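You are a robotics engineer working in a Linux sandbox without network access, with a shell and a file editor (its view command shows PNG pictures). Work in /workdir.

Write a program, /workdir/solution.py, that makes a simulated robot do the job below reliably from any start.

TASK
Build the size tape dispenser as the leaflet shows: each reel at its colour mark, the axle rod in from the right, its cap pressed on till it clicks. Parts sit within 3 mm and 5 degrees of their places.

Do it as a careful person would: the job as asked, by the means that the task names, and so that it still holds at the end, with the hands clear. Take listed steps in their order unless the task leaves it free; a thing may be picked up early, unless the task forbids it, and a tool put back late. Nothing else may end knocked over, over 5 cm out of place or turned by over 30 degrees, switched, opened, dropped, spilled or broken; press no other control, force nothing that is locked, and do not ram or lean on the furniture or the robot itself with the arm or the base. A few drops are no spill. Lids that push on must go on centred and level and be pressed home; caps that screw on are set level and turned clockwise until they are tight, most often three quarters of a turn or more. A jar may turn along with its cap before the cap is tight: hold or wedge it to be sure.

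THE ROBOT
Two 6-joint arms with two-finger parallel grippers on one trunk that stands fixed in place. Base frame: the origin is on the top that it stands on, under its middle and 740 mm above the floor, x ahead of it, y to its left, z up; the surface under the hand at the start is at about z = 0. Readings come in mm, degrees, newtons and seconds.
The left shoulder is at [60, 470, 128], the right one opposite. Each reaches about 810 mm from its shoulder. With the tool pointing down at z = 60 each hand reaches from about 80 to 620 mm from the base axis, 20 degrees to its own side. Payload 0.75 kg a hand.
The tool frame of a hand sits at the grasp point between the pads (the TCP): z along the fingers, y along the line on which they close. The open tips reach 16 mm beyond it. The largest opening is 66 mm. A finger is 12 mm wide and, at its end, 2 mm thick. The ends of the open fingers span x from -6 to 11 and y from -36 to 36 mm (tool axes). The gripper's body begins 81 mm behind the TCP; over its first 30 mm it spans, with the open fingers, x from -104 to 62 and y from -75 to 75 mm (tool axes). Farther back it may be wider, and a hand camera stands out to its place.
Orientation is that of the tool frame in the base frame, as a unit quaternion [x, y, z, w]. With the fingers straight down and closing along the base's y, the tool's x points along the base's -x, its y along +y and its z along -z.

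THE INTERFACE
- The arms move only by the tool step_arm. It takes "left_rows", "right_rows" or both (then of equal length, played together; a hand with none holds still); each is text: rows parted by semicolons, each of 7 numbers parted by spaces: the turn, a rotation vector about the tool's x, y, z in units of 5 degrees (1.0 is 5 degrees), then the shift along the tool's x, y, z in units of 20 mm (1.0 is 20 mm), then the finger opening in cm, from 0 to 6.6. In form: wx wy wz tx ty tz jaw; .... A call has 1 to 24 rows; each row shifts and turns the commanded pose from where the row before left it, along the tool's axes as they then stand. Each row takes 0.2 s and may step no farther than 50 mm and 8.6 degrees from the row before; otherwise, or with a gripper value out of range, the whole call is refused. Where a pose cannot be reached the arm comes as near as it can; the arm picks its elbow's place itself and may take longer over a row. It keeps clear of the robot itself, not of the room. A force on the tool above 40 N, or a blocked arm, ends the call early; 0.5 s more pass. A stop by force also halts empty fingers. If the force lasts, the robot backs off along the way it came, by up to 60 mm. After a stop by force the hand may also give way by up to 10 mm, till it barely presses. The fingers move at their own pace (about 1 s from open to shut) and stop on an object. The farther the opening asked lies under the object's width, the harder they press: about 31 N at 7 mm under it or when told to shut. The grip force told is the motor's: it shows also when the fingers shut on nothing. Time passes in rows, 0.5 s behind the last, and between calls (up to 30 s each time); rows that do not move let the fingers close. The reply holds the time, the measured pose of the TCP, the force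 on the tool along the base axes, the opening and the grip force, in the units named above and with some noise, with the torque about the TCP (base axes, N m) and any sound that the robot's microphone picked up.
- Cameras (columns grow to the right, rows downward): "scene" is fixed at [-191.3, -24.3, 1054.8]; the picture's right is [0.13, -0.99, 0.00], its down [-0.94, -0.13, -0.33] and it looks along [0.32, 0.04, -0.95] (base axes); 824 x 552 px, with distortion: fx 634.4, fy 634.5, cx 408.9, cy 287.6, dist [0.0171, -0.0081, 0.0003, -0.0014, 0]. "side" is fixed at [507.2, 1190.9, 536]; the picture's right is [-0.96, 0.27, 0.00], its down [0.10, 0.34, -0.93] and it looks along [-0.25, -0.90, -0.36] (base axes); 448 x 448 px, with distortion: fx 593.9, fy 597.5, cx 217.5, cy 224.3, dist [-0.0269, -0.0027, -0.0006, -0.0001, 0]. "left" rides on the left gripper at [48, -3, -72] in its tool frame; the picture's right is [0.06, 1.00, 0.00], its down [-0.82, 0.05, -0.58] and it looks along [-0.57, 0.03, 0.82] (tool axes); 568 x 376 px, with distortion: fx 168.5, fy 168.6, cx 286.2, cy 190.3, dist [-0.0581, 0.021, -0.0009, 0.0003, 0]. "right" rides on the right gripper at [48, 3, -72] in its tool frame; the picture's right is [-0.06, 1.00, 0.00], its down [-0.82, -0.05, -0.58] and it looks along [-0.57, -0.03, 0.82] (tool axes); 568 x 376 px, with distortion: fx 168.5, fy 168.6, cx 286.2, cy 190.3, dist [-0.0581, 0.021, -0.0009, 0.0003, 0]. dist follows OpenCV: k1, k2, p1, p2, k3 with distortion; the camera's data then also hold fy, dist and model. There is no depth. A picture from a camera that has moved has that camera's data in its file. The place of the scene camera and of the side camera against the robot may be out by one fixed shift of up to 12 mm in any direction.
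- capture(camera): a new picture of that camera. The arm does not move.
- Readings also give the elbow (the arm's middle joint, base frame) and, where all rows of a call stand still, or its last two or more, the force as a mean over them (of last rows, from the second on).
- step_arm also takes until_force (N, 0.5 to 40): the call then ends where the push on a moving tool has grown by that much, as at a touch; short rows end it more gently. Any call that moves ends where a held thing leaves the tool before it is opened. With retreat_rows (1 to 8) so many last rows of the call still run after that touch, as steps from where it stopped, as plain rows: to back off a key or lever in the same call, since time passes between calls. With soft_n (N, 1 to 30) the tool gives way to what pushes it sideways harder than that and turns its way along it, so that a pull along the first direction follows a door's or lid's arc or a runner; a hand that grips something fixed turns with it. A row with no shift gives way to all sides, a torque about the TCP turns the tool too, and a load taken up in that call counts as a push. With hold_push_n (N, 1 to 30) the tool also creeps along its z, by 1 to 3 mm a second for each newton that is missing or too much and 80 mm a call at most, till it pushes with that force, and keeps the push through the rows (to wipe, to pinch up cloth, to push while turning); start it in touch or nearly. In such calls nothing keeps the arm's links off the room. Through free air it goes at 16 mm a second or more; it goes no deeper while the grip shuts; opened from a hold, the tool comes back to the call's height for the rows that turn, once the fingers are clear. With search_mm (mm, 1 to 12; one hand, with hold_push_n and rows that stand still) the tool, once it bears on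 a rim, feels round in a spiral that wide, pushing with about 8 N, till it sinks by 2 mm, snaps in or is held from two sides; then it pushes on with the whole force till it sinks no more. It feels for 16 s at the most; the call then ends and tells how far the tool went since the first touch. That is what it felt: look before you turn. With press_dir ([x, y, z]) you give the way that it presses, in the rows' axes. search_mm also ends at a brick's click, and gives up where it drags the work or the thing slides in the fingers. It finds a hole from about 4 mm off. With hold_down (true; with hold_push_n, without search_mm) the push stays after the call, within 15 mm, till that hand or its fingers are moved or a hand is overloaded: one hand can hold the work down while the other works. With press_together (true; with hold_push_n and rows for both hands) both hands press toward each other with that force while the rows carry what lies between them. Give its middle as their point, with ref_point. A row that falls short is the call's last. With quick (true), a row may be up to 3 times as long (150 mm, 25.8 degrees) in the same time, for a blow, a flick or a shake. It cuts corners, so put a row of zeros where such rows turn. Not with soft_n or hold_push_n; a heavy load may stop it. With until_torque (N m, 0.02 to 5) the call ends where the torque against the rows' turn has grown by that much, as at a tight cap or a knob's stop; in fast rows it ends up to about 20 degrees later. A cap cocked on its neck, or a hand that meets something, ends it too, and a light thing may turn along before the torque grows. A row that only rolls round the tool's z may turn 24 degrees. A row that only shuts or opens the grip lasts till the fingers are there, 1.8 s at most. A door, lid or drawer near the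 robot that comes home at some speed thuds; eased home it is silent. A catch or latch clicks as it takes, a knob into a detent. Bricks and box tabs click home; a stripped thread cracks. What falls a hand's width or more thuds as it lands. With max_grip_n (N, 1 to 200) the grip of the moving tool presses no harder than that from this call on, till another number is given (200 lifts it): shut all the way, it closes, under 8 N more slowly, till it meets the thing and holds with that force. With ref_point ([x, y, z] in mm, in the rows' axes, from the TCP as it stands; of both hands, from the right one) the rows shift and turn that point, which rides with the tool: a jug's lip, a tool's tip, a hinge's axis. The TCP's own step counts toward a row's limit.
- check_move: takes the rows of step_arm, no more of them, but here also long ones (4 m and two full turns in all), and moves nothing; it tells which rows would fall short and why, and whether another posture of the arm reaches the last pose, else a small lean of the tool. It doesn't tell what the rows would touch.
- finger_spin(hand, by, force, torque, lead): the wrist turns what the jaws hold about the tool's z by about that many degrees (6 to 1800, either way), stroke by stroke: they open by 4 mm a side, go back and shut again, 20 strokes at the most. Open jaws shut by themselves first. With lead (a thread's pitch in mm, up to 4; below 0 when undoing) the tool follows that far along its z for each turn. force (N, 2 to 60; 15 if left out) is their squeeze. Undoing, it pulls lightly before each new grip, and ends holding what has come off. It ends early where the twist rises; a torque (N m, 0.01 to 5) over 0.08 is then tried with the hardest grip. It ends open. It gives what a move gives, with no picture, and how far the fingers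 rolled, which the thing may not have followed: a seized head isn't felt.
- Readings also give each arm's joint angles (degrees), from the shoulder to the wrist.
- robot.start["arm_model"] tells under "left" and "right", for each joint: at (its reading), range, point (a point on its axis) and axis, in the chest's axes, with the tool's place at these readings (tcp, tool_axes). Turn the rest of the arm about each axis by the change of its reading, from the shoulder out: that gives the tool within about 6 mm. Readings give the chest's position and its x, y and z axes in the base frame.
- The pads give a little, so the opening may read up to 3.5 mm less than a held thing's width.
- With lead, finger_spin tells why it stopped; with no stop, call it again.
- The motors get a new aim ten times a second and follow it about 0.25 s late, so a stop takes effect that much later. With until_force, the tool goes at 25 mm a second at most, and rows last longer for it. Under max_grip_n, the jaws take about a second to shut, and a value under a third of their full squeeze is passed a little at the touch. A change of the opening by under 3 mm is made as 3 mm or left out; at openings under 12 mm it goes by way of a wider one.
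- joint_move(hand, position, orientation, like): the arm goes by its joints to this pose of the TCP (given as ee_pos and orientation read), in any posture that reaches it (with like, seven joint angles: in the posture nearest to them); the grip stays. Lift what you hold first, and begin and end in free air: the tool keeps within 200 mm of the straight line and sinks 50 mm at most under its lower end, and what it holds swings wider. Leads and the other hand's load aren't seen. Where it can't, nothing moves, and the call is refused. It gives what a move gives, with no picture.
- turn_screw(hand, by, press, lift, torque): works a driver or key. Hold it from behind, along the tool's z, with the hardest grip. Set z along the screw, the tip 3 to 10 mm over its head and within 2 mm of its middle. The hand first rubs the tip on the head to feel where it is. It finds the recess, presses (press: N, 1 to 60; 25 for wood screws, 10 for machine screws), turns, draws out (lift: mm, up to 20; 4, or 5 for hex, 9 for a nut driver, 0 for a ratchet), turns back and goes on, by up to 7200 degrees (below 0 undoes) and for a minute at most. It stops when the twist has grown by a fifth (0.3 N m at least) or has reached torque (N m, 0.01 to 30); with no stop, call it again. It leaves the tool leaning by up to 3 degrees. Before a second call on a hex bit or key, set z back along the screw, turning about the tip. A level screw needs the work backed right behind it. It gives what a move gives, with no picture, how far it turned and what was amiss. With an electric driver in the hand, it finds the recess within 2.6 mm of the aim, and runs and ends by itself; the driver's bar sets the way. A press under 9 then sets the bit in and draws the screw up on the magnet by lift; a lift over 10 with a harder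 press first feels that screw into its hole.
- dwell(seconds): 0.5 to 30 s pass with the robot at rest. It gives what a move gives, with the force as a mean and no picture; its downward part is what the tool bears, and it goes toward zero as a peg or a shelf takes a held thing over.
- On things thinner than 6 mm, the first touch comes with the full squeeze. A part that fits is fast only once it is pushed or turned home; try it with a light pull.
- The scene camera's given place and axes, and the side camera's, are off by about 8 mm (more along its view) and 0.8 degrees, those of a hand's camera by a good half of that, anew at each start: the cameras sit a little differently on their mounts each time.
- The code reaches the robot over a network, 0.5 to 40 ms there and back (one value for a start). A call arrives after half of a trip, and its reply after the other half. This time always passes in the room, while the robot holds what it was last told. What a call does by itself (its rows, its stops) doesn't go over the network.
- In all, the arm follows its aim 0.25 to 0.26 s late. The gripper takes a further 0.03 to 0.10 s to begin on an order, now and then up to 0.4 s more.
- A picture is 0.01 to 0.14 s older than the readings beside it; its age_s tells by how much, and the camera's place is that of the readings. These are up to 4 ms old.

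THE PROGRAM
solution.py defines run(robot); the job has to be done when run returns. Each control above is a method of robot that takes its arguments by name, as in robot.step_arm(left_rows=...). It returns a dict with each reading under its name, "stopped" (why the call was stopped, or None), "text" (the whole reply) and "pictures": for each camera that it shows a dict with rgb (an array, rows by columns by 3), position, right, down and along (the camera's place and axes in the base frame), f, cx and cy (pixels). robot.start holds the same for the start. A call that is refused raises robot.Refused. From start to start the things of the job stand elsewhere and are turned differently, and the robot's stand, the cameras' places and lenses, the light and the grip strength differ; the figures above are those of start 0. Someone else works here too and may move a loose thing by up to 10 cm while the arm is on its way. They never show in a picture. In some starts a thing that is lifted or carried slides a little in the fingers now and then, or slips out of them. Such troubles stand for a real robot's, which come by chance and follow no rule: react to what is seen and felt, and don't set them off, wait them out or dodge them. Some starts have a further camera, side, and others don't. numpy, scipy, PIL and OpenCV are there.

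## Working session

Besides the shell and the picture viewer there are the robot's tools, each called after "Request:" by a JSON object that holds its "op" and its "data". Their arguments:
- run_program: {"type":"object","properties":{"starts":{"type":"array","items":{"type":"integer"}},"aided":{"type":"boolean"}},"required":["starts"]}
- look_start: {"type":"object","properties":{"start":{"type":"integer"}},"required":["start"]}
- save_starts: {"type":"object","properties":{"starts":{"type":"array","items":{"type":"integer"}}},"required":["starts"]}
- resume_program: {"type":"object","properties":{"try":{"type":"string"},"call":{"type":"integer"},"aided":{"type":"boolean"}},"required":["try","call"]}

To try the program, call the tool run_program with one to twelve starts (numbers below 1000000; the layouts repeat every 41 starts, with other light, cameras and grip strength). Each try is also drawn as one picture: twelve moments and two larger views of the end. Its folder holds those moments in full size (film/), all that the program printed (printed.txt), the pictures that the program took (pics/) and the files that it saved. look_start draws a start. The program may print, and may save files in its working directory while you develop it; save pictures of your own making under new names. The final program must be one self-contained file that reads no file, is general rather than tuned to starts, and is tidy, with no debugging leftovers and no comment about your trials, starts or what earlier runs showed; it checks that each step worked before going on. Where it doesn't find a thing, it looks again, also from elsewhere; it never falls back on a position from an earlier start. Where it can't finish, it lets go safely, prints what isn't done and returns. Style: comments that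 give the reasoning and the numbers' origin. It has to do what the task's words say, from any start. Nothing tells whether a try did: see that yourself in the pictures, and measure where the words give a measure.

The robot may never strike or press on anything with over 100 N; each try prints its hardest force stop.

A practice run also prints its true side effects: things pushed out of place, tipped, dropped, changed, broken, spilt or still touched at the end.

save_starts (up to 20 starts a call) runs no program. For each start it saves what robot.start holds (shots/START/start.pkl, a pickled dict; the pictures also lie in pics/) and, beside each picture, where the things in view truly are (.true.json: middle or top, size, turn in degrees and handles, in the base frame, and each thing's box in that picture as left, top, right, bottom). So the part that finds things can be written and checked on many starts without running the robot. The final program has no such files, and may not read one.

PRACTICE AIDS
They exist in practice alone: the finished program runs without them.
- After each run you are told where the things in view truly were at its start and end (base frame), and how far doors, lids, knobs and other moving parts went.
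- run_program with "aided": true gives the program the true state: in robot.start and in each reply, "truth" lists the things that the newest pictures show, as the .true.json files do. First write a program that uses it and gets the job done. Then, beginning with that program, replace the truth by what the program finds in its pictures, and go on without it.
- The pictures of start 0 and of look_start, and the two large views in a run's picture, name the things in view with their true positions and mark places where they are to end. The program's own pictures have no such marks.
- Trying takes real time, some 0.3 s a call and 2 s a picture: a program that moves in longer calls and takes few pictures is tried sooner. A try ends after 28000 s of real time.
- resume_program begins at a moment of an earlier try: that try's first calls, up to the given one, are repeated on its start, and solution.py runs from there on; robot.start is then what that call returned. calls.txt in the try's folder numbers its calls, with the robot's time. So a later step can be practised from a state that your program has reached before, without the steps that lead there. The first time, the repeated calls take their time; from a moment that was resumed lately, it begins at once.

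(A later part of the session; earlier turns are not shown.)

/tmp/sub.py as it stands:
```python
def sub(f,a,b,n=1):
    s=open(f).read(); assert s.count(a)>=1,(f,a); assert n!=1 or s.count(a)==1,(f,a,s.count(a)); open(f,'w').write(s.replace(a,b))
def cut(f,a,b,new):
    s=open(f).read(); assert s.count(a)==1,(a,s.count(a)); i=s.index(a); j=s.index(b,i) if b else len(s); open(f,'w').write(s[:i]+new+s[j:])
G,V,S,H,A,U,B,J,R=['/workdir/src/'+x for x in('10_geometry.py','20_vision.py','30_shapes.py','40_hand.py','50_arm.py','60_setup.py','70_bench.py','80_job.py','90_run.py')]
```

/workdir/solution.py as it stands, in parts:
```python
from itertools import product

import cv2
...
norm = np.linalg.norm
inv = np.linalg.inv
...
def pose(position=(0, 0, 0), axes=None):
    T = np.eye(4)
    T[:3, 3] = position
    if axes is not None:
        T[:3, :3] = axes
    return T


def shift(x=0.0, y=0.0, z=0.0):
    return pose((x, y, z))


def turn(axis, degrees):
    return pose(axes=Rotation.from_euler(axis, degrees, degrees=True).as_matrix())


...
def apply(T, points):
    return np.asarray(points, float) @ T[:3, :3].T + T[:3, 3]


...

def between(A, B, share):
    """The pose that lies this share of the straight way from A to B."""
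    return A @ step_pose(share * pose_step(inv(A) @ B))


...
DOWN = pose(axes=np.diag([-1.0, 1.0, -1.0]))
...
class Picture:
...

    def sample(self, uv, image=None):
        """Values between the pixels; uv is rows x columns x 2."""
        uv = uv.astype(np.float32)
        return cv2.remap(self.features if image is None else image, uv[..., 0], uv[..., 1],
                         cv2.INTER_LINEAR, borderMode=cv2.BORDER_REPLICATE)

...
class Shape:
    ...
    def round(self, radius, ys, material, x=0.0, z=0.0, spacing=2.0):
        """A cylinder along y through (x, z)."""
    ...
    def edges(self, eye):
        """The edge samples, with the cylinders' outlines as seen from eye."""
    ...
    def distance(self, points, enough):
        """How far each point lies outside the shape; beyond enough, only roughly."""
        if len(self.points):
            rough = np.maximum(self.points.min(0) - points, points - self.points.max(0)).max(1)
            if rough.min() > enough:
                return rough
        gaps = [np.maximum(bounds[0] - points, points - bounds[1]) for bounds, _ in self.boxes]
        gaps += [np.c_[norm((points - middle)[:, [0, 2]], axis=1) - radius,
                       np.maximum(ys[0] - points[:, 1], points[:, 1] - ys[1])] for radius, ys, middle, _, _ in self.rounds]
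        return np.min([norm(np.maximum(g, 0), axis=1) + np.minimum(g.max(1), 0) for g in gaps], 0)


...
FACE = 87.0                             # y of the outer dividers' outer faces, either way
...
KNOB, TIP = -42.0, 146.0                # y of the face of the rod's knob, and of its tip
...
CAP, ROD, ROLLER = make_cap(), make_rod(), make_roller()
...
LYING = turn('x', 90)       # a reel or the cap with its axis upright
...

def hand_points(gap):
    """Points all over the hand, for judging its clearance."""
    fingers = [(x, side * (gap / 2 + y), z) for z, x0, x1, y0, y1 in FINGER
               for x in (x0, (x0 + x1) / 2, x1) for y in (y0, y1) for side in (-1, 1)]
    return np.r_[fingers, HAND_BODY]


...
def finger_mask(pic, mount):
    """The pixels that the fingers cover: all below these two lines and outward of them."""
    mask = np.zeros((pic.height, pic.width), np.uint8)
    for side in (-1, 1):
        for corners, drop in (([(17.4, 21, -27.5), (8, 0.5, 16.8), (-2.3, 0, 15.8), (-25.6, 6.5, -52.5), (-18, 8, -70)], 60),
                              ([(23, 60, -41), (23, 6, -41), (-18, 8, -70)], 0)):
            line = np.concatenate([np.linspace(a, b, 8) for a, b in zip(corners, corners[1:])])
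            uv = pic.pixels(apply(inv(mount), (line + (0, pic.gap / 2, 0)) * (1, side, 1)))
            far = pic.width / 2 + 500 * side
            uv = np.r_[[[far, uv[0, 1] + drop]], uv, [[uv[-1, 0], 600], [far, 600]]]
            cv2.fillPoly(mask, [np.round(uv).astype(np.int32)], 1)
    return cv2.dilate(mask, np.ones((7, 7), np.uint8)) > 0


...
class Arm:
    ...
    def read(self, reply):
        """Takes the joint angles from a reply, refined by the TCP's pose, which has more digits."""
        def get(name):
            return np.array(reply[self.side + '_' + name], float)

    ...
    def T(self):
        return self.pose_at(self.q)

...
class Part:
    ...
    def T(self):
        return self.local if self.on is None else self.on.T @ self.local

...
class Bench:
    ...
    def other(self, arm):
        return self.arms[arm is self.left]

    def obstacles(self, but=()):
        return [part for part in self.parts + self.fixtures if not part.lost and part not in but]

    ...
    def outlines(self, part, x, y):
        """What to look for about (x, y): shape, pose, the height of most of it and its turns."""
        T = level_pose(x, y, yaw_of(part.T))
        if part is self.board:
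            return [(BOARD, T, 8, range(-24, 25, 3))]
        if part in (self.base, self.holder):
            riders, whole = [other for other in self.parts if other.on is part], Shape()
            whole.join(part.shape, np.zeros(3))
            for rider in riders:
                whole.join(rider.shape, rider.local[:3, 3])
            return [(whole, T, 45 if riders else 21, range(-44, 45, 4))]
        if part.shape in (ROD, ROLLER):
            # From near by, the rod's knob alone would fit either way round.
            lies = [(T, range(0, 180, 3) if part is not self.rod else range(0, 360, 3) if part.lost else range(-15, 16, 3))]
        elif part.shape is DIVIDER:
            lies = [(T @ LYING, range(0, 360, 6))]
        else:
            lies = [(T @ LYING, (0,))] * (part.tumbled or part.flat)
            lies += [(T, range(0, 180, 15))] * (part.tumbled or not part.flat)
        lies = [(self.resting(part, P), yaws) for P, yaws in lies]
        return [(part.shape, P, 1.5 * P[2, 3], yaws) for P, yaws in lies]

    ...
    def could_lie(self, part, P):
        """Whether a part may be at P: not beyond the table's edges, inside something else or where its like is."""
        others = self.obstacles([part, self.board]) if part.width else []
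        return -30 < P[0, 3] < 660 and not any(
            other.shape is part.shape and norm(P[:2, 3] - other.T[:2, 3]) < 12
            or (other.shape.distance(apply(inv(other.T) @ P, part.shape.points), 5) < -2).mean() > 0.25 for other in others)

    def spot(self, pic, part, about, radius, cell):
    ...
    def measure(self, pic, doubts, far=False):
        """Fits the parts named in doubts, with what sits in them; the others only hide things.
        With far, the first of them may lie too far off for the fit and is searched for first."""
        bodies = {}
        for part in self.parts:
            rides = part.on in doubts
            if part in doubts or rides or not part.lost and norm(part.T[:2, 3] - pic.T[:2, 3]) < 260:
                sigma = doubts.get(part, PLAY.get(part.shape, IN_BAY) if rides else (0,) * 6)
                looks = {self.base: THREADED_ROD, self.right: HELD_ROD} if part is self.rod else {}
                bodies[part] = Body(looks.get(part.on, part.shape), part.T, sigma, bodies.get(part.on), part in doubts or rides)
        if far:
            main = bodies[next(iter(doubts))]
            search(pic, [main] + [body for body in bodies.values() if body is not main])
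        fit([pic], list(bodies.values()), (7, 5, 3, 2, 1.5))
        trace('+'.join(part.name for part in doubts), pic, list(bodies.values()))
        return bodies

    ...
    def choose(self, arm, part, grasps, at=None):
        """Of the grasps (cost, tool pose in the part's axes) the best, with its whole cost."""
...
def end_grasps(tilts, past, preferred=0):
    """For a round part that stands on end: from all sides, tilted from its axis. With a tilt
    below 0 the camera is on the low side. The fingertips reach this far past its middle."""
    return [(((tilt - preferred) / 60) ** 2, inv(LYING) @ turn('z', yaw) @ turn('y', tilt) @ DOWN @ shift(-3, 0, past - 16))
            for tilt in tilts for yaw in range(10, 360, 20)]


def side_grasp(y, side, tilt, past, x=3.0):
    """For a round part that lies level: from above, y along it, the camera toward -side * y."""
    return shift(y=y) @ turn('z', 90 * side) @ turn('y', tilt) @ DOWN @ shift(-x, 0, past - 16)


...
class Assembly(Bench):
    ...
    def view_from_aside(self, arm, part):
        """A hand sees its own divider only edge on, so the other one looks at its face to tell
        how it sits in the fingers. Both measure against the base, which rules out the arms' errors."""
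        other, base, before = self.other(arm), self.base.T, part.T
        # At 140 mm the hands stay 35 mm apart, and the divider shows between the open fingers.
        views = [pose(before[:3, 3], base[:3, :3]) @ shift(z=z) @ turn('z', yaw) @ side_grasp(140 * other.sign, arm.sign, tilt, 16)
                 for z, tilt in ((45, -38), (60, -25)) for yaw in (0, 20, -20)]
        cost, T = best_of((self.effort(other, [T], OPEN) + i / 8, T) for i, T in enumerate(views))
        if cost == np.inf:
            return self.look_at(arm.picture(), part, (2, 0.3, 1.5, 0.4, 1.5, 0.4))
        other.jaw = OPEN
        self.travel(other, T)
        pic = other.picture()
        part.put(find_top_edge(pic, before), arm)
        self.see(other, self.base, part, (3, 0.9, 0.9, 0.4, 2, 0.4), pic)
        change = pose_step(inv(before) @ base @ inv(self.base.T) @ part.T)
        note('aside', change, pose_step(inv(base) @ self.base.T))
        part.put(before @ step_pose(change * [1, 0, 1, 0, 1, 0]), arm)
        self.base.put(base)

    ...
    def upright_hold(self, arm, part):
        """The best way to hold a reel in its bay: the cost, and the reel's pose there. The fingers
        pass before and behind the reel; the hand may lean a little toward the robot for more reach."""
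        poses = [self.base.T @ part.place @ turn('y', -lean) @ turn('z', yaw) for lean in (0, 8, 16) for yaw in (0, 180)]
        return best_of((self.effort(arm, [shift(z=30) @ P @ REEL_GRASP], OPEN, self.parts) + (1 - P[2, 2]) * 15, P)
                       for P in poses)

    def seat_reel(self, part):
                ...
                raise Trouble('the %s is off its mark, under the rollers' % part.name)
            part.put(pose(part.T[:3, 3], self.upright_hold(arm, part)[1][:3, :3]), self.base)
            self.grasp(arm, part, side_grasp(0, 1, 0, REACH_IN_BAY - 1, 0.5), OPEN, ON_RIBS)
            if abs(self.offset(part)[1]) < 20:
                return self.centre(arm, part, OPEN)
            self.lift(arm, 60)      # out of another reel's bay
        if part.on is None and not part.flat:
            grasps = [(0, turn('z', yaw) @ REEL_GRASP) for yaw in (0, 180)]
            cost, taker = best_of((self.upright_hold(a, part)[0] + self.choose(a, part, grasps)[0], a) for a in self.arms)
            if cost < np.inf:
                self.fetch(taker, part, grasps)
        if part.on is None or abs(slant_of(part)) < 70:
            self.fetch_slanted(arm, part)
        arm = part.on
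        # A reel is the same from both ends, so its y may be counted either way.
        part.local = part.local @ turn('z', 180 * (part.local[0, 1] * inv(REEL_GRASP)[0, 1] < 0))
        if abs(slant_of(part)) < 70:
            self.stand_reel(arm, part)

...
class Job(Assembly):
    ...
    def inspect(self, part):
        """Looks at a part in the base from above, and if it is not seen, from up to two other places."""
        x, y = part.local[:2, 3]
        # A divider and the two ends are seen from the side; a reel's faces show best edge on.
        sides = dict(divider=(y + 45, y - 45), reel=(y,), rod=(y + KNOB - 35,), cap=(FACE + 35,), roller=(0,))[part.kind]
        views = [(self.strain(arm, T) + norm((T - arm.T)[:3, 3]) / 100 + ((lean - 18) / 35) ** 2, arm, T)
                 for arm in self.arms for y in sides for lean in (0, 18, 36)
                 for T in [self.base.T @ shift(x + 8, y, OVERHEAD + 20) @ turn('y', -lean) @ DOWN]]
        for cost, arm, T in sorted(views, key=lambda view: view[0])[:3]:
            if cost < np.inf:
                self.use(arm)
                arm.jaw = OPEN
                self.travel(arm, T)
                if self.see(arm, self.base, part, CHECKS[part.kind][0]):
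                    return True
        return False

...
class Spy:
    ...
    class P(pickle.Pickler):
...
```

```bash
cd /workdir; cat > /tmp/e2.py <<'EOF'
exec(open('/tmp/sub.py').read())
sub(V,"""                       np.maximum(ys[0] - points[:, 1], points[:, 1] - ys[1])] for radius, ys, middle, _, _ in self.rounds]
""","""                       np.maximum(ys[0] - points[:, 1], points[:, 1] - ys[1])]
                 for radius, ys, middle, _, _ in self.rounds]
""")
sub(H,"""    mask = np.zeros((pic.height, pic.width), np.uint8)
    for side in (-1, 1):
        for corners, drop in (([(17.4, 21, -27.5), (8, 0.5, 16.8), (-2.3, 0, 15.8), (-25.6, 6.5, -52.5), (-18, 8, -70)], 60),
                              ([(23, 60, -41), (23, 6, -41), (-18, 8, -70)], 0)):
""","""    finger = [(17.4, 21, -27.5), (8, 0.5, 16.8), (-2.3, 0, 15.8), (-25.6, 6.5, -52.5), (-18, 8, -70)]
    carriage = [(23, 60, -41), (23, 6, -41), (-18, 8, -70)]
    mask = np.zeros((pic.height, pic.width), np.uint8)
    for side in (-1, 1):
        for corners, drop in ((finger, 60), (carriage, 0)):
""")
sub(B,"""        if part.shape in (ROD, ROLLER):
            # From near by, the rod's knob alone would fit either way round.
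            lies = [(T, range(0, 180, 3) if part is not self.rod else range(0, 360, 3) if part.lost else range(-15, 16, 3))]
""","""        if part.shape is ROLLER:
            lies = [(T, range(0, 180, 3))]
        elif part is self.rod:
            # From near by, the rod's knob alone would fit either way round.
            lies = [(T, range(0, 360, 3) if part.lost else range(-15, 16, 3))]
""")
sub(B,"""        others = self.obstacles([part, self.board]) if part.width else []
        return -30 < P[0, 3] < 660 and not any(
            other.shape is part.shape and norm(P[:2, 3] - other.T[:2, 3]) < 12
            or (other.shape.distance(apply(inv(other.T) @ P, part.shape.points), 5) < -2).mean() > 0.25 for other in others)
""","""        def rules_out(other):
            inside = other.shape.distance(apply(inv(other.T) @ P, part.shape.points), 5) < -2
            return inside.mean() > 0.25 or other.shape is part.shape and norm(P[:2, 3] - other.T[:2, 3]) < 12

        others = self.obstacles([part, self.board]) if part.width else []
        return -30 < P[0, 3] < 660 and not any(map(rules_out, others))
""")
sub(B,"""            rides = part.on in doubts
            if part in doubts or rides or not part.lost""","""            rides = part.on in doubts
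            used = rides or part in doubts
            if used or not part.lost""")
sub(B,"bodies.get(part.on), part in doubts or rides)","bodies.get(part.on), used)")
sub(J,"""    return [(((tilt - preferred) / 60) ** 2, inv(LYING) @ turn('z', yaw) @ turn('y', tilt) @ DOWN @ shift(-3, 0, past - 16))
""","""    hand = DOWN @ shift(-3, 0, past - 16)
    return [(((tilt - preferred) / 60) ** 2, inv(LYING) @ turn('z', yaw) @ turn('y', tilt) @ hand)
""")
sub(J,"""        views = [pose(before[:3, 3], base[:3, :3]) @ shift(z=z) @ turn('z', yaw) @ side_grasp(140 * other.sign, arm.sign, tilt, 16)
""","""        middle = pose(before[:3, 3], base[:3, :3])
        views = [middle @ shift(z=z) @ turn('z', yaw) @ side_grasp(140 * other.sign, arm.sign, tilt, 16)
""")
sub(J,"""turn('y', -lean) @ turn('z', yaw) for lean in (0, 8, 16) for yaw in (0, 180)]
""","""turn('y', -lean) @ turn('z', yaw)
                 for lean in (0, 8, 16) for yaw in (0, 180)]
""")
sub(J,"""self.choose(a, part, grasps)[0], a) for a in self.arms)
""","""self.choose(a, part, grasps)[0], a)
                                  for a in self.arms)
""")
sub(R,"""        sides = dict(divider=(y + 45, y - 45), reel=(y,), rod=(y + KNOB - 35,), cap=(FACE + 35,), roller=(0,))[part.kind]
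""","""        sides = dict(divider=(y + 45, y - 45), reel=(y,), rod=(y + KNOB - 35,), cap=(FACE + 35,), roller=(0,))
""")
sub(R,"for arm in self.arms for y in sides for lean","for arm in self.arms for y in sides[part.kind] for lean")
sub(G,"from itertools import product\n",'''"""Builds the size tape dispenser in the leaflet's order: five dividers into the base, four reels
at their colour marks, the axle rod in from the right, its cap on the left end, two guide rollers.

The arms are soft and read several millimetres wrong, while the fits are good to about one. So the
program first calibrates both arms by looking at the base, and then measures each held part and its
place in the same picture, by fitting their shapes to the picture's edges. Each step is checked by
sight; after any trouble, what is lost is sought again and all that was done is checked once more.
"""

from itertools import product
''')
EOF
python /tmp/e2.py
cat > dev/make_final.sh <<'EOF'
#!/bin/bash
cd /workdir; cat src/[1-9]*.py | grep -vE '^\s*(note|trace|checkpoint)\(|#dev$' > solution.py; python -m py_compile solution.py && echo final built
EOF
chmod +x dev/make_final.sh; dev/make_final.sh; wc solution.py; grep -nE "note\(|trace\(|checkpoint\(|DEV|truth|open\(" solution.py; awk 'length>120{print FNR": "length}' solution.py
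cat > dev/lint.py <<'EOF'
import ast,re,symtable,builtins,collections
src=open('/workdir/solution.py').read();t=ast.parse(src)
loads=collections.Counter([n.id for n in ast.walk(t) if isinstance(n,ast.Name) and isinstance(n.ctx,ast.Load)]+[n.attr for n in ast.walk(t) if isinstance(n,ast.Attribute) and isinstance(n.ctx,ast.Load)])
for n in ast.walk(t):
    if isinstance(n,(ast.FunctionDef,ast.ClassDef)) and not loads[n.name] and not n.name.startswith('__'): print('unused def',n.name)
    if isinstance(n,ast.Attribute) and isinstance(n.ctx,ast.Store) and not loads[n.attr]: print('unused attr',n.attr,n.lineno)
    if isinstance(n,ast.FunctionDef):
        used={m.id for m in ast.walk(n) if isinstance(m,ast.Name) and isinstance(m.ctx,ast.Load)}
        for m in ast.walk(n):
            if isinstance(m,ast.Name) and isinstance(m.ctx,ast.Store) and m.id not in used and m.id!='_': print('unused local',n.name,m.id,m.lineno)
        for a in n.args.args:
            if a.arg not in used and a.arg!='self': print('unused arg',n.name,a.arg)
for n in t.body:
    if isinstance(n,ast.Assign):
        for m in ast.walk(n):
            if isinstance(m,ast.Name) and isinstance(m.ctx,ast.Store) and not loads[m.id]: print('unused global',m.id)
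top=symtable.symtable(src,'s','exec');G={s.get_name() for s in top.get_symbols() if s.is_assigned() or s.is_imported() or s.is_namespace()}
def walk(tb):
    for s in tb.get_symbols():
        if s.is_global() and s.get_name() not in G and not hasattr(builtins,s.get_name()): print('undefined',tb.get_name(),s.get_name())
    for c in tb.get_children(): walk(c)
walk(top)
EOF
python dev/lint.py; python -c "import solution"
```

```text
final built
  2380  16435 123115 solution.py
unused def angle_between
unused def hand_shape
unused def run
unused def on_level
```

```bash
cd /workdir; cat > /tmp/e3.py <<'EOF'
exec(open('/tmp/sub.py').read())
cut(G,"def angle_between","def between","")
cut(H,"def hand_shape","def hand_points","")
cut(V,"    def on_level","    def sample","")
EOF
python /tmp/e3.py; dev/make_final.sh; python dev/lint.py; python -c "import solution"; tail -c 400 solution.py | cat -A | tail -6; grep -n -B3 -A1 "^class \|^# -----" solution.py | awk -F'[-:]' '{print}' | grep -c . ; python - <<'EOF'
import re
s=open('/workdir/solution.py').read()
print([s[:m.start()].count('\n') for m in re.finditer(r'\n{4,}',s)])
print(re.findall(r'(?i).*\b(?:trial|start \d|earlier|run \d|debug|todo)\b.*',s))
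EOF
cp solution.py v/final1.py
```

```text
final built
unused def run
        job.build()$
    except (Trouble, robot.Refused) as trouble:$
        print('Giving up: %s.' % trouble)$
    job.finish()$
    undone = [part.name for part in job.parts if part.width and not part.seated]$
    print('Not in place: %s.' % ', '.join(undone) if undone else 'The dispenser is built.')$
129
[]
['    """Brings the camera and the first body near their fit from far off: random trial poses,', '            missing, bodies = self.trial(pic, part, P, part is not self.rod)', '    def trial(self, pic, part, T, far, also=()):', '        missing, bodies = self.trial(pic, carrier, T, False, also)', '            missing, bodies = best_of([(missing, bodies), self.trial(pic, carrier, T, True, also)])', '                self.trial(pic, carrier, T @ shift(y=y), True, also)[0] < missing - 0.1 for y in (-42, 42)):', "        fits = [self.trial(pic, cap, T @ turn('z', flip), False)[1][cap] for flip in (0, 180)]"]
```

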